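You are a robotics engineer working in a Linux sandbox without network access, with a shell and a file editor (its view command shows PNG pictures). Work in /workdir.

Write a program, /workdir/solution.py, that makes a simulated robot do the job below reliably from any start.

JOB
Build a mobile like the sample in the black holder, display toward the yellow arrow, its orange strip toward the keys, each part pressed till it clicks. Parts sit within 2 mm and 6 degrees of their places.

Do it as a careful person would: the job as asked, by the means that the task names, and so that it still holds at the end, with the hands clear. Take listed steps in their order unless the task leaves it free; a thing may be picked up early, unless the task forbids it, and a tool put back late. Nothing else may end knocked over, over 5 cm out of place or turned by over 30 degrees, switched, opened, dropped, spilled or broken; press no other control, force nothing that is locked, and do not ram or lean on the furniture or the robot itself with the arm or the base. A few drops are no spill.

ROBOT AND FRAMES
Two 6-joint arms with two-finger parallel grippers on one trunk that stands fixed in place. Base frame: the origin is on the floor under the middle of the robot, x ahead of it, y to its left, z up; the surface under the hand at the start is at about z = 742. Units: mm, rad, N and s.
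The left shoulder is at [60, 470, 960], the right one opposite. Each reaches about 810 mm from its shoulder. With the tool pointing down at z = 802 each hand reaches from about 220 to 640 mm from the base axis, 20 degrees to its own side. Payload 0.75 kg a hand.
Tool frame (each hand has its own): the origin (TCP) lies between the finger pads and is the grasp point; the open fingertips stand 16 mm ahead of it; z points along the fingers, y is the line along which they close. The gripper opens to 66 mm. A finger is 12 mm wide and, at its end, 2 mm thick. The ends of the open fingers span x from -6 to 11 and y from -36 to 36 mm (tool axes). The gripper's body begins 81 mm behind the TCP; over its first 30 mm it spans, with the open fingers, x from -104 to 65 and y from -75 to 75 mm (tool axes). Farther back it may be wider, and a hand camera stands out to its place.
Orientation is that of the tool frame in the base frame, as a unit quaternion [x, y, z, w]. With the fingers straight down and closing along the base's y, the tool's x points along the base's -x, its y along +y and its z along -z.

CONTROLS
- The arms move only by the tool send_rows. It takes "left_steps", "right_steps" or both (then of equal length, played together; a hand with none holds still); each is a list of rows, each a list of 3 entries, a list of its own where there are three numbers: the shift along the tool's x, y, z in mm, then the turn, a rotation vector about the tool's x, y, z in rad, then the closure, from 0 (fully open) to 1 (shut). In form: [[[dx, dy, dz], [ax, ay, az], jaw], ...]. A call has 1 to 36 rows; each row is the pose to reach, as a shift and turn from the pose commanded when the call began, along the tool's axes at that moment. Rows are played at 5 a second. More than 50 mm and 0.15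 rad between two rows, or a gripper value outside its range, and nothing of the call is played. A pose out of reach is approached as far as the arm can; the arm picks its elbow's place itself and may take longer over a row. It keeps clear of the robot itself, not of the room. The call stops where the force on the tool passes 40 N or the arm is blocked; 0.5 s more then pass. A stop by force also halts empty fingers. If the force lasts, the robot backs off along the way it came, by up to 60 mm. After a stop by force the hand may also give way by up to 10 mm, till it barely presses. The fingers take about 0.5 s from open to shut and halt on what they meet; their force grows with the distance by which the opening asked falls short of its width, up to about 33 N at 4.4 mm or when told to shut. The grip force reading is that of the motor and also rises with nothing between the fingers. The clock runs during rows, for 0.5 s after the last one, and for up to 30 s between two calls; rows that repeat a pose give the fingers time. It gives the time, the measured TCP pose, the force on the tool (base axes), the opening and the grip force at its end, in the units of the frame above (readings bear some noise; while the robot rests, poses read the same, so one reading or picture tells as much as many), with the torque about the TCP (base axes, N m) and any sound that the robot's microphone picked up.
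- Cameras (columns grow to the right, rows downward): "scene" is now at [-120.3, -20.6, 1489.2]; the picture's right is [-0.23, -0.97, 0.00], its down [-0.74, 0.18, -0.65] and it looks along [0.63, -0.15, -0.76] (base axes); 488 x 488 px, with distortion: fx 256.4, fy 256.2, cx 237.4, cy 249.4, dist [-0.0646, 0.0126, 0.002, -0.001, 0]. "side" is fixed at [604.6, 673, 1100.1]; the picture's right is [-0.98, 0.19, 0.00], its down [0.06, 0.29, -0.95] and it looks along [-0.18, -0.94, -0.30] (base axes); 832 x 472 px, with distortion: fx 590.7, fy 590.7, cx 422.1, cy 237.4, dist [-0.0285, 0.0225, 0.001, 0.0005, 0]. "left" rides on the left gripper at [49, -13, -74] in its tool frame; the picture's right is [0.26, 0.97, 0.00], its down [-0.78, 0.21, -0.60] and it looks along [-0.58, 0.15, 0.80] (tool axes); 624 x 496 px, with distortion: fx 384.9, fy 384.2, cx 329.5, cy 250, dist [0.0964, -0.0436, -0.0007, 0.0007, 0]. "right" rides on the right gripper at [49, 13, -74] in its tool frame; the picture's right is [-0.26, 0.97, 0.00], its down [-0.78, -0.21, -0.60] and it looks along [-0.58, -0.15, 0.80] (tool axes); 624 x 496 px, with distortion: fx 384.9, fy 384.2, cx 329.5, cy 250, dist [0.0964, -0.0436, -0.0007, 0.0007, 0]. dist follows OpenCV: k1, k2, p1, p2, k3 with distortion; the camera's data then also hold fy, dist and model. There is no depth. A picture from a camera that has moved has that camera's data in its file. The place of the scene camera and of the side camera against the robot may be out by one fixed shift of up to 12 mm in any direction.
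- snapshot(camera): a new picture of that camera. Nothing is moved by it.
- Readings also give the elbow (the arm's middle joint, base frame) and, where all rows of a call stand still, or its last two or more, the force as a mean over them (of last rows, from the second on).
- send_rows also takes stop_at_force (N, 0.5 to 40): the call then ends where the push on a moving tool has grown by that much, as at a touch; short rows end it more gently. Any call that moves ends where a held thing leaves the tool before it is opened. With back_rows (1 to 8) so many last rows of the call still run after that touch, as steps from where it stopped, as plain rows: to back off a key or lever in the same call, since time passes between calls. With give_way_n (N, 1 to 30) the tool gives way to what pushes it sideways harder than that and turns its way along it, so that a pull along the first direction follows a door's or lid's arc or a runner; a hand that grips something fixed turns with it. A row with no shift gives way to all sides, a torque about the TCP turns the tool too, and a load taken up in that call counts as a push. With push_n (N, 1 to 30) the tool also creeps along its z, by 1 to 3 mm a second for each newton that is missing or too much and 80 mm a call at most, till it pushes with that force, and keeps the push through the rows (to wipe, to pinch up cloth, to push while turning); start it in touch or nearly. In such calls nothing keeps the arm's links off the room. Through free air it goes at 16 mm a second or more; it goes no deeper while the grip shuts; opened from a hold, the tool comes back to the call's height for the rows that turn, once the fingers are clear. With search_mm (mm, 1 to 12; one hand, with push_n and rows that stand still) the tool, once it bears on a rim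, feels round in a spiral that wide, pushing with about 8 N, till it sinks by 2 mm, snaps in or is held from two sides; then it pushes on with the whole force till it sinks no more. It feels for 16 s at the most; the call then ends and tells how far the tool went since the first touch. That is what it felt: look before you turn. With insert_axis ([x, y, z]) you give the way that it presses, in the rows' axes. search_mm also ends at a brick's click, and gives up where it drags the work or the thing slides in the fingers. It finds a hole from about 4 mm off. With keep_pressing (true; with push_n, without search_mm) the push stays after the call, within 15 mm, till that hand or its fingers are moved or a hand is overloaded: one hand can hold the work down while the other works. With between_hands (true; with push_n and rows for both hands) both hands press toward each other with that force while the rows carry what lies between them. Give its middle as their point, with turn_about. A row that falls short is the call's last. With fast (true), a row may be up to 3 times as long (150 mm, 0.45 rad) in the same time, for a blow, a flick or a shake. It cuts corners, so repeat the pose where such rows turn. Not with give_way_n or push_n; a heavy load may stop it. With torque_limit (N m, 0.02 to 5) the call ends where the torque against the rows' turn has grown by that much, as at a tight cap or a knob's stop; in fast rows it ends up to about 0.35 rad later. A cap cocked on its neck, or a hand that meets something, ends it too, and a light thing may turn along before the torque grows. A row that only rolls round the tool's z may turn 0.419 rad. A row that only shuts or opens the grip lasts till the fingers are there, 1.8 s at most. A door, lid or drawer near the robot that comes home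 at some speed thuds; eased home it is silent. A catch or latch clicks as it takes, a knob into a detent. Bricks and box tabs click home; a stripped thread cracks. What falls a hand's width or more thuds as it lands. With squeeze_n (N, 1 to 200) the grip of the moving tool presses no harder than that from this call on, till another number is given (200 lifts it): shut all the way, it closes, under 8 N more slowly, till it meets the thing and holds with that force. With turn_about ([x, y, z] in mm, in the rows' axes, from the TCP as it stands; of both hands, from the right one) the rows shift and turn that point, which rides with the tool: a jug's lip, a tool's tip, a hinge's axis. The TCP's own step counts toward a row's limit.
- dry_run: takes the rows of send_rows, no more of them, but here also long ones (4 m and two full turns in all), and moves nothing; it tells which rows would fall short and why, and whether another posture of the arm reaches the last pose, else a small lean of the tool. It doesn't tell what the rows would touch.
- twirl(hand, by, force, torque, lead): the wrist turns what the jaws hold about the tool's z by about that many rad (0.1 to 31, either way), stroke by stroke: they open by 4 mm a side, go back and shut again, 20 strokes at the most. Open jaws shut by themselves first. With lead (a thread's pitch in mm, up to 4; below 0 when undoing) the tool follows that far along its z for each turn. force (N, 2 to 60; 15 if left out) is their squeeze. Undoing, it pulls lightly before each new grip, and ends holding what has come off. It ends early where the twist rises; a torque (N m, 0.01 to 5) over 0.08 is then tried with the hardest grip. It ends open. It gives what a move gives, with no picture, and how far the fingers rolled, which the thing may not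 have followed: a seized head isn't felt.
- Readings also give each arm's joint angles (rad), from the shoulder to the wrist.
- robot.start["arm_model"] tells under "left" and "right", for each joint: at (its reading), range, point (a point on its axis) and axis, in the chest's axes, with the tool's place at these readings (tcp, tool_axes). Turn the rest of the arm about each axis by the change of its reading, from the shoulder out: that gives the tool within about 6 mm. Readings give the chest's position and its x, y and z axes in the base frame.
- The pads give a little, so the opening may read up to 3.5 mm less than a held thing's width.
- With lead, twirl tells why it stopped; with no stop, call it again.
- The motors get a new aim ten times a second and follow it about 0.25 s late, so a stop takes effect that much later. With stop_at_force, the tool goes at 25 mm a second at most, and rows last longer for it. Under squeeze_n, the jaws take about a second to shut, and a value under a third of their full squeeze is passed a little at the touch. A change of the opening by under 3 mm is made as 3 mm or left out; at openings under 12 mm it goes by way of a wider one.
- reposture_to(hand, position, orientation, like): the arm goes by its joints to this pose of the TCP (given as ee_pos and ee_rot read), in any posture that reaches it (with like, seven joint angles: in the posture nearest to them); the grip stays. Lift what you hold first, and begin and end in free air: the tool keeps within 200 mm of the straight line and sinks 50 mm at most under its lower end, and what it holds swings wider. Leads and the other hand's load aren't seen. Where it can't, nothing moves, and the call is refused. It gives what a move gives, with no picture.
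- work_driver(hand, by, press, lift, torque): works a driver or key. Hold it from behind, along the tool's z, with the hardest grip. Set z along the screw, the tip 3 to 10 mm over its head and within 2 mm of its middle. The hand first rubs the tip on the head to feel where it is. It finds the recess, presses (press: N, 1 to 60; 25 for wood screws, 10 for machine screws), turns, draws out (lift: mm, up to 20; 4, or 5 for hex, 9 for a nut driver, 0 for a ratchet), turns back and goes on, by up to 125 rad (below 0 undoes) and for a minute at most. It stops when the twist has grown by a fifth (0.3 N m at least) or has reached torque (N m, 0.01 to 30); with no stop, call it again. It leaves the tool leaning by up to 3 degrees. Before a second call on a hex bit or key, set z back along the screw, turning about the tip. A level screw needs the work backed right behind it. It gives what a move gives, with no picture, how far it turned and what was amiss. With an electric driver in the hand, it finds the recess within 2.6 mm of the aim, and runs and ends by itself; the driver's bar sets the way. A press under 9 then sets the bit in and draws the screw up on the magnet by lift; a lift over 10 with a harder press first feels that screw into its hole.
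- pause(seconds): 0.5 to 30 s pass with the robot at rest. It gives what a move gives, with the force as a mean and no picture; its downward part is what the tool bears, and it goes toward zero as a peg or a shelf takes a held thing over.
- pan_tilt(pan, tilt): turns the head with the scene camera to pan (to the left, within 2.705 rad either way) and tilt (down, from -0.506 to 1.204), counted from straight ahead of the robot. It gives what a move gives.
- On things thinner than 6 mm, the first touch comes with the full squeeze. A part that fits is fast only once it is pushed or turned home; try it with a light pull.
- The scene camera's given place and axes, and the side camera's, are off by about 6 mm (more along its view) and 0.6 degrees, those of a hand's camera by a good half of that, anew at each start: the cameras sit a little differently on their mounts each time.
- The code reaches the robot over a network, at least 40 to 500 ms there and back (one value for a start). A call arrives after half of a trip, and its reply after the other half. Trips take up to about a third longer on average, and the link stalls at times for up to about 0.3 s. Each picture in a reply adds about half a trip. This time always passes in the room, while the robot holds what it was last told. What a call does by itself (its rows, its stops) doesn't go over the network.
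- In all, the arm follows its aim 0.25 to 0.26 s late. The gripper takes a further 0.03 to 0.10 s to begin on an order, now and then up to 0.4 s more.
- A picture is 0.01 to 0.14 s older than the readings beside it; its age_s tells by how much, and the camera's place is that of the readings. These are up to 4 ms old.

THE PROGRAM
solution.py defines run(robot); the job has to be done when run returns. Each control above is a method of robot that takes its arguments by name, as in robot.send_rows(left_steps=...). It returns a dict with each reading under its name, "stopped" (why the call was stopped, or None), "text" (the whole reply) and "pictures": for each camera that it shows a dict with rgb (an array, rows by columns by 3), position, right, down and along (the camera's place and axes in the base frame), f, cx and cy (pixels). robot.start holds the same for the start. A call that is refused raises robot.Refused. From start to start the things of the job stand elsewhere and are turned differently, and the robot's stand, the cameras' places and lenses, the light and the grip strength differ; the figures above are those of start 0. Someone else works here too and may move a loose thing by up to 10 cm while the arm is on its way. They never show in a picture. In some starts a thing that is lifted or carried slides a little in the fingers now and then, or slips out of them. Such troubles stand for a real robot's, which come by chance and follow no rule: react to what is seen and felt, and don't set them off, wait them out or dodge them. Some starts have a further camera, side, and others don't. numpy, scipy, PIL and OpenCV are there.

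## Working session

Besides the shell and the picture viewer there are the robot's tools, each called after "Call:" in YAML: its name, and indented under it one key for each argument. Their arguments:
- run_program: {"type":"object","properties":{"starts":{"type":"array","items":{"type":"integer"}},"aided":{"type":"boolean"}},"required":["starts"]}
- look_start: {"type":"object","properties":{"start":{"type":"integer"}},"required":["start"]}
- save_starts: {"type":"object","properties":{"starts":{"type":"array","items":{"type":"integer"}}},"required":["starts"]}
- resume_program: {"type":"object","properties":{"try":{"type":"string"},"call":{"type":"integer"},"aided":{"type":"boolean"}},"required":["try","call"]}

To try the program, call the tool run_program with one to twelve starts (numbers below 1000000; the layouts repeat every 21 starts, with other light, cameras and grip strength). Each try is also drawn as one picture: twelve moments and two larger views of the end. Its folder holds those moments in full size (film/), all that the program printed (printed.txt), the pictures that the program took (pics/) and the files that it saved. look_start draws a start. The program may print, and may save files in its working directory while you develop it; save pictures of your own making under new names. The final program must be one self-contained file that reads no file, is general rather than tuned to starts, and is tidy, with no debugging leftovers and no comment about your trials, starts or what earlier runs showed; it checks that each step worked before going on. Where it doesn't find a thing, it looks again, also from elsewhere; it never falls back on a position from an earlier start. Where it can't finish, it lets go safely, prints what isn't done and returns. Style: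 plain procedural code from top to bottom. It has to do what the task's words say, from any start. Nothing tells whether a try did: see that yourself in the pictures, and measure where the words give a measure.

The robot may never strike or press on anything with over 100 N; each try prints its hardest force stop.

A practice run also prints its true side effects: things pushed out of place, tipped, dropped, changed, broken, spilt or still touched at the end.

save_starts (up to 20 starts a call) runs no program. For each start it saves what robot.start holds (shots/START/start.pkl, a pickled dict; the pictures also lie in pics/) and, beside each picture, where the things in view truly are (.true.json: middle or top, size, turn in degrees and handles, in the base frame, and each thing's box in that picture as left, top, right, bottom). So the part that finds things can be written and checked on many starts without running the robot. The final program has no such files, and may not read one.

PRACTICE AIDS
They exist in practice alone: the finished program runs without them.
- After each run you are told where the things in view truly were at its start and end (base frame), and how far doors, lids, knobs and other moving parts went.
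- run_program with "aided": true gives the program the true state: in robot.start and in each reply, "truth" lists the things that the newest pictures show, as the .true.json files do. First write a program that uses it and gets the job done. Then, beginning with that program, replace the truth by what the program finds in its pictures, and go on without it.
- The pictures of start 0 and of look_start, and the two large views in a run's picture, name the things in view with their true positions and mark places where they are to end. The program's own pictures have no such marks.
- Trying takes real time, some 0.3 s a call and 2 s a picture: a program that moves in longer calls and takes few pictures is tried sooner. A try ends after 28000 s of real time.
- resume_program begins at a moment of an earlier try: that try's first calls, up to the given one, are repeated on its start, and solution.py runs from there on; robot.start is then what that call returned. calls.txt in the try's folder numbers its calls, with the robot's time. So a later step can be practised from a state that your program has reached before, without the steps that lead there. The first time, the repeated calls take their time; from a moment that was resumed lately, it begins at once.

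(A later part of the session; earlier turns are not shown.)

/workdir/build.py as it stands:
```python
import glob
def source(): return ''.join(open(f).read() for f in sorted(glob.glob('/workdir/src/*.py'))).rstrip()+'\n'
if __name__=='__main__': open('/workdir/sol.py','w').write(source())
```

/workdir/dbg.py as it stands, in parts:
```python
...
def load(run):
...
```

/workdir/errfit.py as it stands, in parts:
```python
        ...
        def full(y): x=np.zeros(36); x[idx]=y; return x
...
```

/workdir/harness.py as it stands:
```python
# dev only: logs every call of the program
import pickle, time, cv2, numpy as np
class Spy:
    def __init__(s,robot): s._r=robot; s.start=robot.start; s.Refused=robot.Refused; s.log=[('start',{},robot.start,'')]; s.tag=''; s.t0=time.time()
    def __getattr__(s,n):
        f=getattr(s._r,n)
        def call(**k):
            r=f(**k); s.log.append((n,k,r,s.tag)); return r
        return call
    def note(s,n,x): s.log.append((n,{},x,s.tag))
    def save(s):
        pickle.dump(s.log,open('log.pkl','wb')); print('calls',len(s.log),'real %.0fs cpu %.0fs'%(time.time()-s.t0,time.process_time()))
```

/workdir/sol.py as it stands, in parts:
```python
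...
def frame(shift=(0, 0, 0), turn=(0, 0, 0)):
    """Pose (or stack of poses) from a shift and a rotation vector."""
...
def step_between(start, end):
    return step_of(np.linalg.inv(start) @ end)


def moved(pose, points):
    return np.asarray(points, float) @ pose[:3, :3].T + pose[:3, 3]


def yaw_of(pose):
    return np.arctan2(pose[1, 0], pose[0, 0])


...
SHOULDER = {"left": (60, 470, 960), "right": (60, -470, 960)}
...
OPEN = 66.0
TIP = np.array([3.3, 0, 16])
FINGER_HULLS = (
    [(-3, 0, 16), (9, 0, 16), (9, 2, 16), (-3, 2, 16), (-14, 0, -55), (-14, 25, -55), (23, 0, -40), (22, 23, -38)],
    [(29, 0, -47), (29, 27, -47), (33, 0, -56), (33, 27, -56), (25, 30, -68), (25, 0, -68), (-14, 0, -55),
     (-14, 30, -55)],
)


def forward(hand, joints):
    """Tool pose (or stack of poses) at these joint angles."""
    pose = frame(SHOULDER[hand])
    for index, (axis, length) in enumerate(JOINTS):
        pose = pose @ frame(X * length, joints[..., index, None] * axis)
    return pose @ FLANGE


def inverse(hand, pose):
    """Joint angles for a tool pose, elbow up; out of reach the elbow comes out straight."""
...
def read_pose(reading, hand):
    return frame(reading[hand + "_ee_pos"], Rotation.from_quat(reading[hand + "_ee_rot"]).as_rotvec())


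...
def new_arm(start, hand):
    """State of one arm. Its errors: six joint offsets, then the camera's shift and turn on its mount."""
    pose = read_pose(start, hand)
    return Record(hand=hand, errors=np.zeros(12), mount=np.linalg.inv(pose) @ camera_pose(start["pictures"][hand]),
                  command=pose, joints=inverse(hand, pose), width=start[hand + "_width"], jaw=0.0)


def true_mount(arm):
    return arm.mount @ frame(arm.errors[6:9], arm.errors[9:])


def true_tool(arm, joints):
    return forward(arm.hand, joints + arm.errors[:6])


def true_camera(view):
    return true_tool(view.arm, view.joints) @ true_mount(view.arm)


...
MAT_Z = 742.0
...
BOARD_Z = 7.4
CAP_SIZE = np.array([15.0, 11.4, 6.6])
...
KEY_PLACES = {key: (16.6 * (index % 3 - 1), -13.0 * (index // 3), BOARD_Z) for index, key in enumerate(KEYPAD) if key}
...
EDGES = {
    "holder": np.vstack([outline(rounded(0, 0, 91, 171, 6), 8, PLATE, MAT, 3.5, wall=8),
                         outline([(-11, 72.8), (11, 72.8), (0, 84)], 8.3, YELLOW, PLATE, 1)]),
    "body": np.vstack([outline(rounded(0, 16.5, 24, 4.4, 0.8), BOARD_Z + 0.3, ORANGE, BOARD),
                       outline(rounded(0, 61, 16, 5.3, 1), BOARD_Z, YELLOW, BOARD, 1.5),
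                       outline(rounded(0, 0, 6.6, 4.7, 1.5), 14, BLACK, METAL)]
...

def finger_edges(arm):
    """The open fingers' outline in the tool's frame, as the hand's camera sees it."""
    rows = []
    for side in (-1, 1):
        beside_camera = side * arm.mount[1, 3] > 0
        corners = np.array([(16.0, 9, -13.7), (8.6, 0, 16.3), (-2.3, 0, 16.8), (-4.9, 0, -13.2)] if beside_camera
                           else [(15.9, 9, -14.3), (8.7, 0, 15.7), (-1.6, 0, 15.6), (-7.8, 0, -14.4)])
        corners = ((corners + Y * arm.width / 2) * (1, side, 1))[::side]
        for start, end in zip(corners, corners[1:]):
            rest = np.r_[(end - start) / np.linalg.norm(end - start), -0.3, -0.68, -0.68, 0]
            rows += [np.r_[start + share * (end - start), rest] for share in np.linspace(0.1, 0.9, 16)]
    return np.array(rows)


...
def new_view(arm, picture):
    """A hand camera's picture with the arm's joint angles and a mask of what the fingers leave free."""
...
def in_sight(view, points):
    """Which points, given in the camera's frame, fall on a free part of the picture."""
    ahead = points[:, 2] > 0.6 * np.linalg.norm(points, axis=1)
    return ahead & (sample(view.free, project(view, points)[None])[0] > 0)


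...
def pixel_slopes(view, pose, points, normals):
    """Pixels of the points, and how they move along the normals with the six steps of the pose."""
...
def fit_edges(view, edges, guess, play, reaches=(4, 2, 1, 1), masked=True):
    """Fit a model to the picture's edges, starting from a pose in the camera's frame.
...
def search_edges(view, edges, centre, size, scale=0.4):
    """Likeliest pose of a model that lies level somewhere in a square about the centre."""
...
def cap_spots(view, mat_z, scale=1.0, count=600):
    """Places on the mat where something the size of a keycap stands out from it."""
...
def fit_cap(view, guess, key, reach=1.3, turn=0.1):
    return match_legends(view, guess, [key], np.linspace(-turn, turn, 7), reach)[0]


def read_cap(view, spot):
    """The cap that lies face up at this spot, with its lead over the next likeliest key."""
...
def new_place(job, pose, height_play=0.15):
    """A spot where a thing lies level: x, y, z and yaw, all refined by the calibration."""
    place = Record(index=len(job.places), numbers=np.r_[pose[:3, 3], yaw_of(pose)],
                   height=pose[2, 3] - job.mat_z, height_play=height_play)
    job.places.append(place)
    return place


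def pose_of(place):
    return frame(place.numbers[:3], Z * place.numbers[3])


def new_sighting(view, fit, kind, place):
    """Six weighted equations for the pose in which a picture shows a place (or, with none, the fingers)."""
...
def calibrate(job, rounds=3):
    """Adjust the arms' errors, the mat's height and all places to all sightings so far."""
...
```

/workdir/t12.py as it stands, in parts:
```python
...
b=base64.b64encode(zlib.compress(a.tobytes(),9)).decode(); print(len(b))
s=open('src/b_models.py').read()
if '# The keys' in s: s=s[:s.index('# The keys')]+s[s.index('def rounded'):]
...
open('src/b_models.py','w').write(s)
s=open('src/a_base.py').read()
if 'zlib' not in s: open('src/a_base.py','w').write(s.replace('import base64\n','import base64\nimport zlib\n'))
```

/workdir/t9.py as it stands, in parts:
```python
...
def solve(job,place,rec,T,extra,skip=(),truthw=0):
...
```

```bash
cd /workdir && python - <<'E'
s=open('src/a_base.py').read()
old=s[s.index('FINGER_HULLS'):s.index('def forward')]
s=s.replace(old,'''FINGER_HULLS = (
    [(-2.5, 0, 16), (9, 0, 16), (9, 1, 16), (-2.5, 1, 16), (-15, 0, -55), (-15, 25, -55), (23, 4, -40), (22, 23, -38)],
    [(29, 5, -47), (29, 27, -47), (33, 5, -56), (33, 27, -56), (25, 30, -68), (25, 5, -68), (-15, 2, -55),
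     (-15, 30, -55)],
)


''').replace("width=start[hand + \"_width\"], jaw=0.0)","width=start[hand + \"_width\"], jaw=0.0,\n                  way=np.zeros(6), load=None)")
open('src/a_base.py','w').write(s)
s=open('src/b_models.py').read()
s=s.replace("def finger_edges",'''SIZES = {"holder": (91, 171, 8), "body": (58, 132, BOARD_Z), "display": (46, 40, 4), "cover": (58, 132, 5),
         "cap": CAP_SIZE}
REST_HEIGHT = {"display": 11.0}
SEATS = {"body": (0, 0, 12), "display": (0, 34, BOARD_Z), **KEY_PLACES, "cover": (0, 0, BOARD_Z)}


def finger_edges''').replace("}\n\n\nSIZES","}\nSIZES")
open('src/b_models.py','w').write(s)
E
cat > src/e_motion.py <<'E'
# ---------------------------------------------------------------- room to move

JOINT_RANGE = np.array([(-2.5, 2.5), (-1.75, 0.9), (0.45, 2.6), (-1.5, 1.5), (0.3, 2.1), (-2.92, 2.92)])
GRIPPER_POINTS = np.array([(x, y, z) for x in np.linspace(-104, 65, 7) for y in np.linspace(-75, 75, 6)
                           for z in (-81, -111)]
                          + [(x, y, -62) for x in (40, 72) for y in (-35, 0, 35)]
                          + [(x, y, -200) for x in (-50, 50) for y in (-50, 50)])
FINGER_POINTS = np.array([(x, y, z) for z, low, high, thick in ((16, -2.5, 9.2, 2.5), (8, -4, 11, 6), (0, -5, 13, 9),
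                                                                (-20, -9, 18, 16), (-50, -15, 33, 27))
                          for x in (low, (low + high) / 2, high) for y in (0, thick)])


def box(pose, low, high):
    return np.linalg.inv(pose @ frame(np.add(low, high) / 2)), np.subtract(high, low) / 2


def part_box(part, pose):
    """The room a part takes, with the display's rest and the body's fixed key."""
    width, length, height = SIZES[part.kind]
    if part.kind == "display" and not part.seated:
        return [box(pose, (-23, -20, 0), (23, 20, height)), box(pose, (-40, -15, -11), (40, 15, 0))]
    boxes = [box(pose, (-width / 2, -length / 2, 0), (width / 2, length / 2, height))]
    return boxes + ([box(pose, (-7.5, -5.7, 0), (7.5, 5.7, 14))] if part.kind == "body" else [])


def furniture(job):
    """Boxes for the robot's deck and, once the holder is known, for what stands about it."""
    boxes = [box(np.eye(4), (-400, -700, 775), (187, 700, 840))]
    if job.holder.place:
        holder = pose_of(job.holder.place)
        slope = holder @ frame((0, 150, 0), X * np.radians(52))
        boxes += [box(slope, (-50, 0, -90), (50, 180, 16)), box(holder, (-900, 345, 0), (900, 900, 900)),
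                  box(holder, (415, 200, 0), (900, 345, 170))]
    return boxes


def obstacles(job, without=None):
    boxes = [one for part in [job.holder, *job.parts.values()] if part.place and part is not without
             for one in part_box(part, pose_of(part.place))]
    if job.holder.place:
        boxes += [box(pose_of(job.holder.place), (x, y, 0), (x + 22, y + 25, 22)) for x in (-34.5, 12.5)
                  for y in (-72, 47)]
    return boxes


def gap(points, boxes):
    """Least distance of the points from the boxes; below 0 inside one."""
    poses, halves = np.array([one[0] for one in boxes]), np.array([one[1] for one in boxes])
    beyond = abs(points @ poses[:, :3, :3].transpose(0, 2, 1) + poses[:, None, :3, 3]) - halves[:, None]
    return (np.linalg.norm(beyond.clip(0), axis=2) + beyond.max(2).clip(None, 0)).min()


def hand_points(tool, width):
    fingers = FINGER_POINTS + Y * width / 2
    return moved(tool, np.vstack([GRIPPER_POINTS, fingers, fingers * (1, -1, 1)]))


def load_points(part, pose):
    width, length, _ = SIZES[part.kind]
    return moved(pose, [(x * width, y * length, 0) for x in (-0.5, 0.5) for y in (-0.5, -0.25, 0, 0.25, 0.5)])


def tool_pose(point, heading, lean, held=TIP):
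    """Tool pose that puts its point held at the given point, camera side toward the heading.

    With lean above 0 the fingers point toward the heading, and the camera looks more from above.
    """
    return frame(point, Z * heading) @ frame(turn=Y * -lean) @ frame(turn=X * np.pi) @ frame(-np.asarray(held))


def joints_for(arm, tool):
    """The joint readings at which the tool truly has this pose."""
    return inverse(arm.hand, tool) - arm.errors[:6]


def within_range(joints):
    return ((joints > JOINT_RANGE[:, 0]) & (joints < JOINT_RANGE[:, 1])).all()


def tool_now(arm):
    return true_tool(arm, arm.joints)


def raised(pose, height):
    return frame(Z * height) @ pose


# ---------------------------------------------------------------- motion

FRICTION = np.array([3.5, 10, 10, 2.5, 1.5, 5.5]) / 1000


class Trouble(Exception):
    """A step did not work out; the text says which."""


def sag(joints):
    """How far the joints come to rest below their command under the arm's weight."""
    upper, fore = np.cos(joints[1]), np.cos(joints[1] + joints[2])
    return np.array([0, 16 + 23 * upper - 11 * fore, 23 * fore - 12, 0, 0, 0]) / 1000


def take_reading(job, reply):
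    job.reply = reply
    for arm in job.arms.values():
        arm.joints, arm.width = inverse(arm.hand, read_pose(reply, arm.hand)), reply[arm.hand + "_width"]


def anchor(job, arm):
    """Give the arm an absolute command, so that later rows count from a known pose."""
    arm.command = forward(arm.hand, arm.joints - sag(arm.joints))
    take_reading(job, job.robot.reposture_to(hand=arm.hand, position=arm.command[:3, 3].tolist(),
                                             orientation=Rotation.from_matrix(arm.command[:3, :3]).as_quat().tolist()))


def play(job, arm, waypoints, pace=40.0, rest=0, **options):
    """Command the joints through these waypoints, at most pace mm a row, and hold the last for rest rows."""
    poses, joints = [], inverse(arm.hand, arm.command)
    for waypoint in waypoints:
        for count in range(1, 200):
            leg = forward(arm.hand, np.linspace(joints, waypoint, count + 1))
            shifts, turns = np.linalg.norm(step_between(leg[:-1], leg[1:]).reshape(-1, 2, 3), axis=2).max(0)
            if shifts < pace and turns < 0.14:
                break
        poses.extend(leg[1:])
        joints = waypoint
    poses += poses[-1:] * rest
    for chunk in np.array_split(np.array(poses), (len(poses) + 19) // 20):
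        rows = [[step[:3].tolist(), step[3:].tolist(), arm.jaw] for step in step_between(arm.command, chunk)]
        take_reading(job, job.robot.send_rows(**{arm.hand + "_steps": rows}, **options))
        arm.command = chunk[-1]
        if job.reply["stopped"]:
            arm.command = read_pose(job.reply, arm.hand)
            raise Trouble(f"the {arm.hand} arm was stopped: {job.reply['stopped']}")


def drive(job, arm, waypoints, **options):
    """Go through these joint readings, allowing for sag and friction."""
    commands = []
    for before, joints in zip([arm.joints, *waypoints], waypoints):
        arm.way = np.clip((joints - before) / 0.002, -1, 1)
        commands.append(joints - sag(joints) + arm.way * FRICTION)
    play(job, arm, commands, **options)


def travel(job, arm, goal, **options):
    """Go to these joint readings, lifting the arm at the shoulder wherever it would pass too low."""
    tall, low = furniture(job)[:2], obstacles(job) or furniture(job)

    def room(joints):
        tool = true_tool(arm, joints)
        points = hand_points(tool, OPEN)
        if arm.load:
            points = np.vstack([points, load_points(arm.load.part, tool @ arm.load.pose)])
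        return min(points[:, 2].min() - job.mat_z - 8, gap(points, tall) - 8, gap(points, low))

    span = abs(goal - arm.joints) / (0.06, 0.06, 0.1, 0.13, 0.13, 0.13)
    path = np.linspace(arm.joints, goal, int(span.max()) + 2)
    wanted = np.interp(range(len(path)), [0, 0.9, len(path) - 1.9, len(path) - 1], [-99, 22, 22, -99])
    lifts = np.array([next((lift for lift in np.arange(0, 0.6, 0.015) if room(joints - lift * np.eye(6)[1]) > least), 0.6)
                      for joints, least in zip(path, wanted)])
    stops = np.arange(len(path))
    path[:, 1] -= (lifts - 0.05 * abs(stops - stops[:, None])).max(1)
    drive(job, arm, [*path, goal], **options)


def move_to(job, arm, tool, **options):
    """Go a short way straight to this true tool pose."""
    drive(job, arm, [joints_for(arm, tool)], **options)


def set_opening(job, arm, width, rows=3):
    arm.jaw = float(np.clip(1 - width / OPEN, 0, 1))
    play(job, arm, [inverse(arm.hand, arm.command)], rest=rows)


def point_slopes(arm, point):
    """How a point of the tool (3 rows) and the tool's yaw (1 row) change with each joint."""
    tools = true_tool(arm, arm.joints + np.vstack([np.zeros(6), 1e-5 * np.eye(6)])) @ frame(point)
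    turns = Rotation.from_matrix(tools[1:, :3, :3] @ tools[0, :3, :3].T).as_rotvec()
    return np.vstack([(tools[1:, :3, 3] - tools[0, :3, 3]).T, turns[:, 2]]) / 1e-5


def miss_of(arm, tool, point):
    now = tool_now(arm)
    return np.r_[moved(tool, point) - moved(now, point), yaw_of(tool @ np.linalg.inv(now))]


def trim(job, arm, tool, point, tolerance, tries=8):
    """Bring a point of the tool, and the tool's yaw, to where this pose has them.

    Waist and elbow stick too much for small steps, so the shoulder and the wrist make them.
    """
    fine, stuck = [1, 3, 4, 5], np.zeros(6)
    for _ in range(tries):
        miss = miss_of(arm, tool, point)
        job.robot.note("trim", (arm.hand, miss, arm.joints, inverse(arm.hand, arm.command), arm.way.copy()))
        if (abs(miss) < tolerance).all():
            return True
        slopes, step = point_slopes(arm, point), np.zeros(6)
        step[fine] = np.linalg.solve(slopes[:, fine], miss)
        matters = (abs(slopes * step) > 0.4 * np.array(tolerance)[:, None]).any(0)
        way = np.sign(step) * matters
        way[1] = way[1] or arm.way[1] * 0.7
        before = arm.joints
        command = inverse(arm.hand, arm.command) + 0.85 * step * matters + (way - arm.way + way * stuck) * FRICTION
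        arm.way = way
        play(job, arm, [command], rest=1)
        stuck = 0.3 * (matters & ((arm.joints - before) * way < 0.25 * abs(step)))
    return (abs(miss_of(arm, tool, point)) < tolerance).all()


def park(job, arm):
    side = np.sign(SHOULDER[arm.hand][1])
    goal = joints_for(arm, tool_pose((330, 400 * side, 990), np.pi, 0))
    if abs(goal - arm.joints).max() > 0.1:
        travel(job, arm, goal)


def take_arm(job, arm):
    """Clear the way for this arm."""
    for other in job.arms.values():
        if other is not arm:
            park(job, other)


E
cat > src/f_survey.py <<'E'
# ---------------------------------------------------------------- finding the parts

LOOSE_PLAY = (10, 10, 20, 0.1, 0.1, 0.1)
CLOSE_PLAY = (2, 2, 1, 0.01, 0.01, 0.03)
CLEAR_RAY = np.array([0, -0.27, 0.963])


def new_part(name):
    return Record(name=name, kind="cap" if name in KEY_PLACES else name, place=None, seated=False, seen=None)


def look(job, arm):
    return new_view(arm, job.robot.snapshot(camera=arm.hand)["pictures"][arm.hand])


def sightings_of(job, arm):
    return [one for one in job.sightings if one.arm is arm and one.place]


def sight_fingers(job, view):
    """Tie the camera to the open fingertips."""
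    arm = view.arm
    fit = fit_edges(view, finger_edges(arm), np.linalg.inv(true_mount(arm)), (4, 4, 4, 0.01, 0.01, 0.01),
                    (7, 3, 1, 1), masked=False)
    if fit.share > 0.8:
        job.sightings.append(new_sighting(view, fit, "fingers", None))
        calibrate(job)


def on_bench(job, point):
    """Whether a point lies where loose parts can be: on the mat and not behind the sample in this view."""
    if not job.holder.place:
        return True
    x, y, _ = moved(np.linalg.inv(pose_of(job.holder.place)), point)
    return abs(x) < 430 and -230 < y < 345 and point[0] > 150


def blocked(job, view, point):
    """Whether the sample's stand or the robot's deck lies between the camera and the point."""
    return gap(np.linspace(point, true_camera(view)[:3, 3], 30), furniture(job)[:2]) < 3


def visible_edges(job, view, part):
    """The part's edge model without what the parts seated on it hide."""
    edges = EDGES[part.kind]
    if part.kind != "body":
        return edges
    eye = moved(np.linalg.inv(pose_of(part.place)), true_camera(view)[:3, 3])
    covers = [(SEATS[other.name], SIZES[other.kind]) for other in job.parts.values()
              if other.seated and other.kind in ("cap", "display")] + [((0, 0, BOARD_Z), CAP_SIZE)]
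    hidden = np.zeros(len(edges), bool)
    for seat, size in covers:
        for height in np.linspace(0, size[2], 4):
            share = (seat[2] + height - edges[:, 2:3]) / (eye[2] - edges[:, 2:3])
            crossing = edges[:, :3] + share * (eye - edges[:, :3])
            hidden |= (abs(crossing - seat)[:, :2] < np.array(size[:2]) / 2 + 0.7).all(1) & (edges[:, 2] < 13)
    return edges[~hidden]


def cap_fit(view, pose):
    """A cap's matched pose in the form that fit_edges gives."""
    pose = np.linalg.inv(true_camera(view)) @ pose
    points = np.array([(x, y, CAP_SIZE[2]) for x in (-4, 4) for y in (-3, 3)] * 2)
    _, slopes = pixel_slopes(view, pose, points, np.repeat(np.eye(2), 4, axis=0))
    return Record(pose=pose, evidence=np.linalg.qr(np.c_[slopes, np.zeros(8)], mode="r")[:6])


def search_part(job, view, part, centre, size):
    """Search a square of the mat for one of the large parts."""
    camera, edges = true_camera(view), EDGES[part.kind]
    heights = (-20, 0, 20) if len(sightings_of(job, view.arm)) < 3 else (0,)
    level = job.mat_z + REST_HEIGHT.get(part.kind, 0)
    fits = [fit_edges(view, edges, np.linalg.inv(camera) @ search_edges(view, edges, np.r_[centre[:2], level + height], size),
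                      LOOSE_PLAY, (8, 4, 2, 1, 1)) for height in heights]
    fits = [fit for fit in fits if fit and fit.share > 0.86 and fit.seen > (0.55 if part.place else 0.77)]
    fits = [fit for fit in fits for pose in [camera @ fit.pose]
            if pose[2, 2] > 0.97 and on_bench(job, pose[:3, 3]) and not blocked(job, view, pose[:3, 3])]
    return max(fits, key=lambda fit: fit.seen, default=None)


def find_large(job, view, part):
    """A fit of the holder, body, display or cover in this picture, or None."""
    camera = true_camera(view)
    if not part.place:
        ray = camera[:3, :3] @ CLEAR_RAY
        return search_part(job, view, part, camera[:3, 3] + ray * (job.mat_z - camera[2, 3]) / ray[2], 500)
    guess, edges = np.linalg.inv(camera) @ pose_of(part.place), visible_edges(job, view, part)
    if in_sight(view, moved(guess, edges[:, :3])).mean() < (0.2 if part.seated else 0.55):
        return None
    fit = fit_edges(view, edges, guess, CLOSE_PLAY, (2, 1, 1))
    if fit and fit.share > 0.85:
        return fit
    return None if part.seated else search_part(job, view, part, part.place.numbers, 260)


def find_caps(job, view):
    """Fits of the keycaps that can be read in this picture, by key."""
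    camera, found = true_camera(view), {}
    taken = [one for part in (job.holder, job.parts["body"]) if part.place for one in part_box(part, pose_of(part.place))]
    for spot in cap_spots(view, job.mat_z):
        if (np.linalg.norm(spot - camera[:3, 3]) < 350 and on_bench(job, spot) and not blocked(job, view, spot)
                and (not taken or gap(spot[None], taken) > 0)):
            match = read_cap(view, spot)
            if match.score > 0.87 and match.lead > 0.025 and not job.parts[match.key].seated:
                found[match.key] = cap_fit(view, match.pose)
    for part in job.parts.values():
        if part.kind == "cap" and part.seated:
            corners = load_points(part, pose_of(part.place) @ frame(Z * CAP_SIZE[2]))
            if in_sight(view, moved(np.linalg.inv(camera), corners)).all():
                match = fit_cap(view, pose_of(part.place), part.name)
                if match.score > 0.9:
                    found[part.name] = cap_fit(view, match.pose)
    return found


def level_place(job, view, fit, part):
    pose = true_camera(view) @ fit.pose
    pose[2, 3] = job.mat_z + REST_HEIGHT.get(part.kind, 0)
    return new_place(job, pose)


def observe(job, arm):
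    """Take a picture and enter what it shows into the map; a part that lies elsewhere now gets a new place."""
    view = look(job, arm)
    if arm.width > OPEN - 1 and sum(one.arm is arm and not one.place for one in job.sightings) < 2:
        sight_fingers(job, view)
    carried = arm.load.part if arm.load else None
    found = [(part, find_large(job, view, part)) for part in [job.holder, *job.parts.values()]
             if part.kind != "cap" and part is not carried and (part.place or not carried)]
    found = [(part, fit) for part, fit in found if fit]
    if len(sightings_of(job, arm)) >= 2:
        found += [(job.parts[key], fit) for key, fit in find_caps(job, view).items() if job.parts[key] is not carried]
    entries = [(part, fit, new_sighting(view, fit, part.kind, part.place or level_place(job, view, fit, part)))
               for part, fit in found]
    job.sightings += [sighting for _, _, sighting in entries]
    calibrate(job, 5 if len(sightings_of(job, arm)) < 25 else 2)
    strays = [entry for entry in entries if entry[2].misfit > 9 and not entry[0].seated]
    for part, fit, sighting in strays:
        sighting.place = level_place(job, view, fit, part)
    if strays:
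        calibrate(job)
    for part, _, sighting in entries:
        if sighting.misfit > 9:
            job.sightings.remove(sighting)
        else:
            part.place, part.seen = sighting.place, view
    job.robot.note("observe", [(part.name, round(sighting.misfit, 1)) for part, _, sighting in entries])
    return view


def view_joints(job, arm, point, reach, novelty=0.0):
    """Joint readings for a steep look at the point from reach mm, or None.

    With novelty, wrist postures that the calibration has not seen yet are preferred.
    """
    known = np.array([one.joints for one in sightings_of(job, arm)] + [np.full(6, 9.0)])
    boxes, choices = furniture(job), []
    for heading in np.radians(np.arange(0, 360, 15)):
        for lean in np.radians((-10, 5, 18, 32)):
            tool = tool_pose(point, heading, lean, moved(true_mount(arm), CLEAR_RAY * reach))
            joints = joints_for(arm, tool)
            points = hand_points(tool, OPEN)
            if within_range(joints) and gap(points, boxes) > 40 and points[:, 2].min() > job.mat_z + 45:
                fresh = np.linalg.norm((known - joints) * (1, 1, 1, 2, 2, 0.7), axis=1).min()
                cost = 3 * (lean - 0.3) ** 2 + 0.1 * abs(joints - arm.joints).max() - novelty * min(fresh, 1.5)
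                choices.append((cost, joints))
    return min(choices, key=lambda choice: choice[0])[1] if choices else None


def look_at(job, arm, point, reach, novelty=0.0):
    joints = view_joints(job, arm, point, reach, novelty)
    if joints is None:
        return None
    take_arm(job, arm)
    arm.jaw = arm.jaw if arm.load else 0.0
    travel(job, arm, joints, rest=2)
    return observe(job, arm)


def nearest_arms(job, point):
    return sorted(job.arms.values(), key=lambda arm: np.linalg.norm(np.subtract(SHOULDER[arm.hand], point)))


def find_holder(job):
    for x, y in ((450, 0), (450, -70), (430, 70), (520, 0), (370, 0), (450, -150), (430, 150)):
        for arm in job.arms.values():
            look_at(job, arm, (x, y, job.mat_z), 340, 0.5)
            if job.holder.place:
                return
    raise Trouble("the holder was not found")


def calibrate_arm(job, arm):
    """Look at the holder and its surroundings in varied postures."""
    for reach in (320, 300, 260, 230, 200, 280, 250, 300):
        look_at(job, arm, job.holder.place.numbers[:3], reach, 1.0)
        if len({one.joints.tobytes() for one in sightings_of(job, arm)}) >= 5:
            return
    raise Trouble(f"the {arm.hand} camera did not see enough to calibrate its arm")


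def survey(job, wanted, about=None):
    """Look over the mat, nearest to the given point first, till the wanted parts all have a place."""
    holder = pose_of(job.holder.place)
    about = holder[:3, 3] if about is None else about
    grid = moved(holder, [(x, y, 0) for x in np.arange(-380, 381, 40) for y in np.arange(-180, 301, 40)])
    grid = grid[[point[0] > 200 and gap(point[None], furniture(job)) > 10 for point in grid]]
    looks = np.zeros(len(grid))
    while any(not part.place for part in wanted) and looks.min() < 2:
        busy = min(job.arms.values(), key=lambda arm: abs(tool_now(arm)[1, 3]))
        crossing = np.array([nearest_arms(job, point)[0] is not busy for point in grid])
        index = np.argmin(np.linalg.norm(grid - about, axis=1) + 150 * crossing + 1000 * looks)
        outward = (grid[index] - about) / max(np.linalg.norm(grid[index] - about), 100) * 50
        view = look_at(job, nearest_arms(job, grid[index])[0], grid[index] + outward, 290, 0.5)
        covered = np.arange(len(grid)) == index
        if view:
            camera = true_camera(view)
            covered |= np.all([in_sight(view, moved(np.linalg.inv(camera), grid + offset))
                               for offset in (25 * X, -25 * X, 25 * Y, -25 * Y)]
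                              + [np.linalg.norm(grid - camera[:3, 3], axis=1) < 335], axis=0)
        looks += covered


E
cat >> harness.py <<'E'
def checkpoint(job,name):
    r=job.robot; job.robot=None
    seen={k:p.seen for k,p in [('holder',job.holder),*job.parts.items()]}
    for p in [job.holder,*job.parts.values()]: p.seen=None
    n=sum(1 for e in r.log[1:] if isinstance(e[2],dict) and 'text' in e[2])
    pickle.dump(job,open(f'ck_{name}.pkl','wb')); job.robot=r
    for k,p in [('holder',job.holder),*job.parts.items()]: p.seen=seen[k]
    print('checkpoint',name,'after call',n)
E
cat > solution.py <<'E'
import sys
sys.path.insert(0,'/workdir')
from sol import *
from harness import *
np.set_printoptions(precision=2,suppress=True,linewidth=170)
def run(robot):
    robot=Spy(robot); rng=np.random.default_rng(1)
    job=Record(robot=robot,arms={h:new_arm(robot.start,h) for h in ('left','right')},places=[],sightings=[],mat_z=MAT_Z,holder=new_part('holder'),parts={n:new_part(n) for n in SEATS})
    try:
        for arm in job.arms.values(): anchor(job,arm)
        robot.tag='holder'; find_holder(job)
        for arm in job.arms.values(): robot.tag='cal'; calibrate_arm(job,arm)
        robot.tag='survey'; survey(job,job.parts.values())
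        print('missing',[p.name for p in job.parts.values() if not p.place],'pictures',[sum(e[0]=='snapshot' and e[3]==t for e in robot.log) for t in ('holder','cal','survey')])
        checkpoint(job,'survey')
        arm=job.arms['right']; take_arm(job,arm); robot.tag='trimtest'; n=0
        while n<10:
            T=tool_pose((rng.uniform(380,480),rng.uniform(-150,50),810),rng.uniform(-3.1,3.1),rng.uniform(-.4,.4))
            if not within_range(joints_for(arm,T)): continue
            n+=1; travel(job,arm,joints_for(arm,raised(T,30))); robot.note('new',0)
            move_to(job,arm,raised(T,4),pace=12,rest=1); trim(job,arm,T,TIP,(.2,.2,.3,.01))
    finally: robot.save()
E
python build.py && python -c "import solution"
```

```text
(no output)
```

Call:
run_program:
  starts: [0,3,13]
  aided: true

```text
start 0: the program ran to its end; ended at 413 s after 187 calls; force stops 0; side effects: none; picture: runs/011_start0/film.png
truly, at the start (base frame, mm): keypad phone body middle [438.0, 146.0, 749.0], turned -51.0 degrees; small display middle [618.0, 91.0, 755.0], turned -74.0 degrees; call keycap middle [353.0, 1.0, 745.0], turned 52.0 degrees; end keycap middle [517.0, -417.0, 745.0], turned 163.0 degrees; one keycap middle [426.0, -372.0, 745.0], turned -48.0 degrees; two keycap middle [627.0, -231.0, 745.0], turned -168.0 degrees; three keycap middle [344.0, -256.0, 745.0], turned 147.0 degrees; four keycap middle [569.0, -333.0, 745.0], turned 0.0 degrees; five keycap middle [332.0, -296.0, 745.0], turned -147.0 degrees; six keycap middle [602.0, -158.0, 745.0], turned 93.0 degrees; seven keycap middle [482.0, -167.0, 745.0], turned -166.0 degrees; eight keycap middle [314.0, 50.0, 745.0], turned -2.0 degrees; nine keycap middle [420.0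, -198.0, 745.0], turned 152.0 degrees; star keycap middle [570.0, -156.0, 745.0], turned 108.0 degrees; zero keycap middle [539.0, 98.0, 745.0], turned 138.0 degrees; hash keycap middle [297.0, -202.0, 745.0], turned -150.0 degrees
truly, at the end (base frame, mm): keypad phone body middle [438.0, 146.0, 749.0], turned -51.0 degrees; small display middle [618.0, 91.0, 755.0], turned -74.0 degrees; call keycap middle [353.0, 1.0, 745.0], turned 52.0 degrees; end keycap middle [517.0, -417.0, 745.0], turned 163.0 degrees; one keycap middle [426.0, -372.0, 745.0], turned -48.0 degrees; two keycap middle [627.0, -231.0, 745.0], turned -168.0 degrees; three keycap middle [344.0, -256.0, 745.0], turned 147.0 degrees; four keycap middle [569.0, -333.0, 745.0], turned 0.0 degrees; five keycap middle [332.0, -296.0, 745.0], turned -147.0 degrees; six keycap middle [602.0, -158.0, 745.0], turned 93.0 degrees; seven keycap middle [482.0, -167.0, 745.0], turned -166.0 degrees; eight keycap middle [314.0, 50.0, 745.0], turned -2.0 degrees; nine keycap middle [420.0, -198.0, 745.0], turned 152.0 degrees; star keycap middle [570.0, -156.0, 745.0], turned 108.0 degrees; zero keycap middle [539.0, 98.0, 745.0], turned 138.0 degrees; hash keycap middle [297.0, -202.0, 745.0], turned -150.0 degrees
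missing [] pictures [2, 8, 16]
checkpoint survey after call 85
calls 300 real 398s cpu 25s

start 3: the program ran to its end; ended at 407 s after 189 calls; force stops 0; side effects: none; picture: runs/011_start3/film.png
truly, at the start (base frame, mm): keypad phone body middle [273.0, 49.0, 749.0], turned -29.0 degrees; small display middle [429.0, 181.0, 755.0], turned -79.0 degrees; call keycap middle [415.0, -85.0, 745.0], turned -59.0 degrees; end keycap middle [325.0, -49.0, 745.0], turned -16.0 degrees; one keycap middle [539.0, 38.0, 745.0], turned 74.0 degrees; two keycap middle [296.0, -67.0, 745.0], turned -39.0 degrees; three keycap middle [559.0, -143.0, 745.0], turned 60.0 degrees; four keycap middle [540.0, -330.0, 745.0], turned 51.0 degrees; five keycap middle [607.0, -256.0, 745.0], turned -57.0 degrees; six keycap middle [588.0, 15.0, 745.0], turned -107.0 degrees; seven keycap middle [679.0, -134.0, 745.0], turned -9.0 degrees; eight keycap middle [389.0, -104.0, 745.0], turned -77.0 degrees; nine keycap middle [465.0, -225.0, 745.0], turned 127.0 degrees; star keycap middle [535.0, -240.0, 745.0], turned 44.0 degrees; zero keycap middle [515.0, -67.0, 745.0], turned -102.0 degrees; hash keycap middle [520.0, -151.0, 745.0], turned -29.0 degrees
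truly, at the end (base frame, mm): keypad phone body middle [273.0, 49.0, 749.0], turned -29.0 degrees; small display middle [429.0, 181.0, 755.0], turned -79.0 degrees; call keycap middle [415.0, -85.0, 745.0], turned -59.0 degrees; end keycap middle [325.0, -49.0, 745.0], turned -16.0 degrees; one keycap middle [539.0, 38.0, 745.0], turned 74.0 degrees; two keycap middle [296.0, -67.0, 745.0], turned -39.0 degrees; three keycap middle [559.0, -143.0, 745.0], turned 60.0 degrees; four keycap middle [540.0, -330.0, 745.0], turned 51.0 degrees; five keycap middle [607.0, -256.0, 745.0], turned -57.0 degrees; six keycap middle [588.0, 15.0, 745.0], turned -107.0 degrees; seven keycap middle [679.0, -134.0, 745.0], turned -9.0 degrees; eight keycap middle [389.0, -104.0, 745.0], turned -77.0 degrees; nine keycap middle [465.0, -225.0, 745.0], turned 127.0 degrees; star keycap middle [535.0, -240.0, 745.0], turned 44.0 degrees; zero keycap middle [515.0, -67.0, 745.0], turned -102.0 degrees; hash keycap middle [520.0, -151.0, 745.0], turned -29.0 degrees
missing [] pictures [5, 7, 15]
checkpoint survey after call 89
calls 305 real 421s cpu 40s

start 13: the program ran to its end; ended at 380 s after 185 calls; force stops 0; side effects: none; picture: runs/011_start13/film.png
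truly, at the start (base frame, mm): keypad phone body middle [311.0, -111.0, 749.0], turned -1.0 degrees; small display middle [554.0, 55.0, 755.0], turned -111.0 degrees; call keycap middle [344.0, -317.0, 745.0], turned -60.0 degrees; end keycap middle [595.0, -161.0, 745.0], turned -53.0 degrees; one keycap middle [385.0, -451.0, 745.0], turned -25.0 degrees; two keycap middle [553.0, -107.0, 745.0], turned -174.0 degrees; three keycap middle [548.0, -279.0, 745.0], turned -74.0 degrees; four keycap middle [547.0, -144.0, 745.0], turned -30.0 degrees; five keycap middle [300.0, -7.0, 745.0], turned -100.0 degrees; six keycap middle [349.0, -403.0, 745.0], turned -56.0 degrees; seven keycap middle [390.0, -227.0, 745.0], turned -151.0 degrees; eight keycap middle [496.0, 25.0, 745.0], turned -1.0 degrees; nine keycap middle [396.0, 66.0, 745.0], turned -116.0 degrees; star keycap middle [474.0, -234.0, 745.0], turned 127.0 degrees; zero keycap middle [415.0, -173.0, 745.0], turned -147.0 degrees; hash keycap middle [265.0, -17.0, 745.0], turned -179.0 degrees
truly, at the end (base frame, mm): keypad phone body middle [311.0, -111.0, 749.0], turned -1.0 degrees; small display middle [554.0, 55.0, 755.0], turned -111.0 degrees; call keycap middle [344.0, -317.0, 745.0], turned -60.0 degrees; end keycap middle [595.0, -161.0, 745.0], turned -53.0 degrees; one keycap middle [385.0, -451.0, 745.0], turned -25.0 degrees; two keycap middle [553.0, -107.0, 745.0], turned -174.0 degrees; three keycap middle [548.0, -279.0, 745.0], turned -74.0 degrees; four keycap middle [547.0, -144.0, 745.0], turned -30.0 degrees; five keycap middle [300.0, -7.0, 745.0], turned -100.0 degrees; six keycap middle [349.0, -403.0, 745.0], turned -56.0 degrees; seven keycap middle [390.0, -227.0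, 745.0], turned -151.0 degrees; eight keycap middle [496.0, 25.0, 745.0], turned -1.0 degrees; nine keycap middle [396.0, 66.0, 745.0], turned -116.0 degrees; star keycap middle [474.0, -234.0, 745.0], turned 127.0 degrees; zero keycap middle [415.0, -173.0, 745.0], turned -147.0 degrees; hash keycap middle [265.0, -17.0, 745.0], turned -179.0 degrees
missing [] pictures [1, 9, 18]
checkpoint survey after call 77
calls 304 real 371s cpu 25s
```

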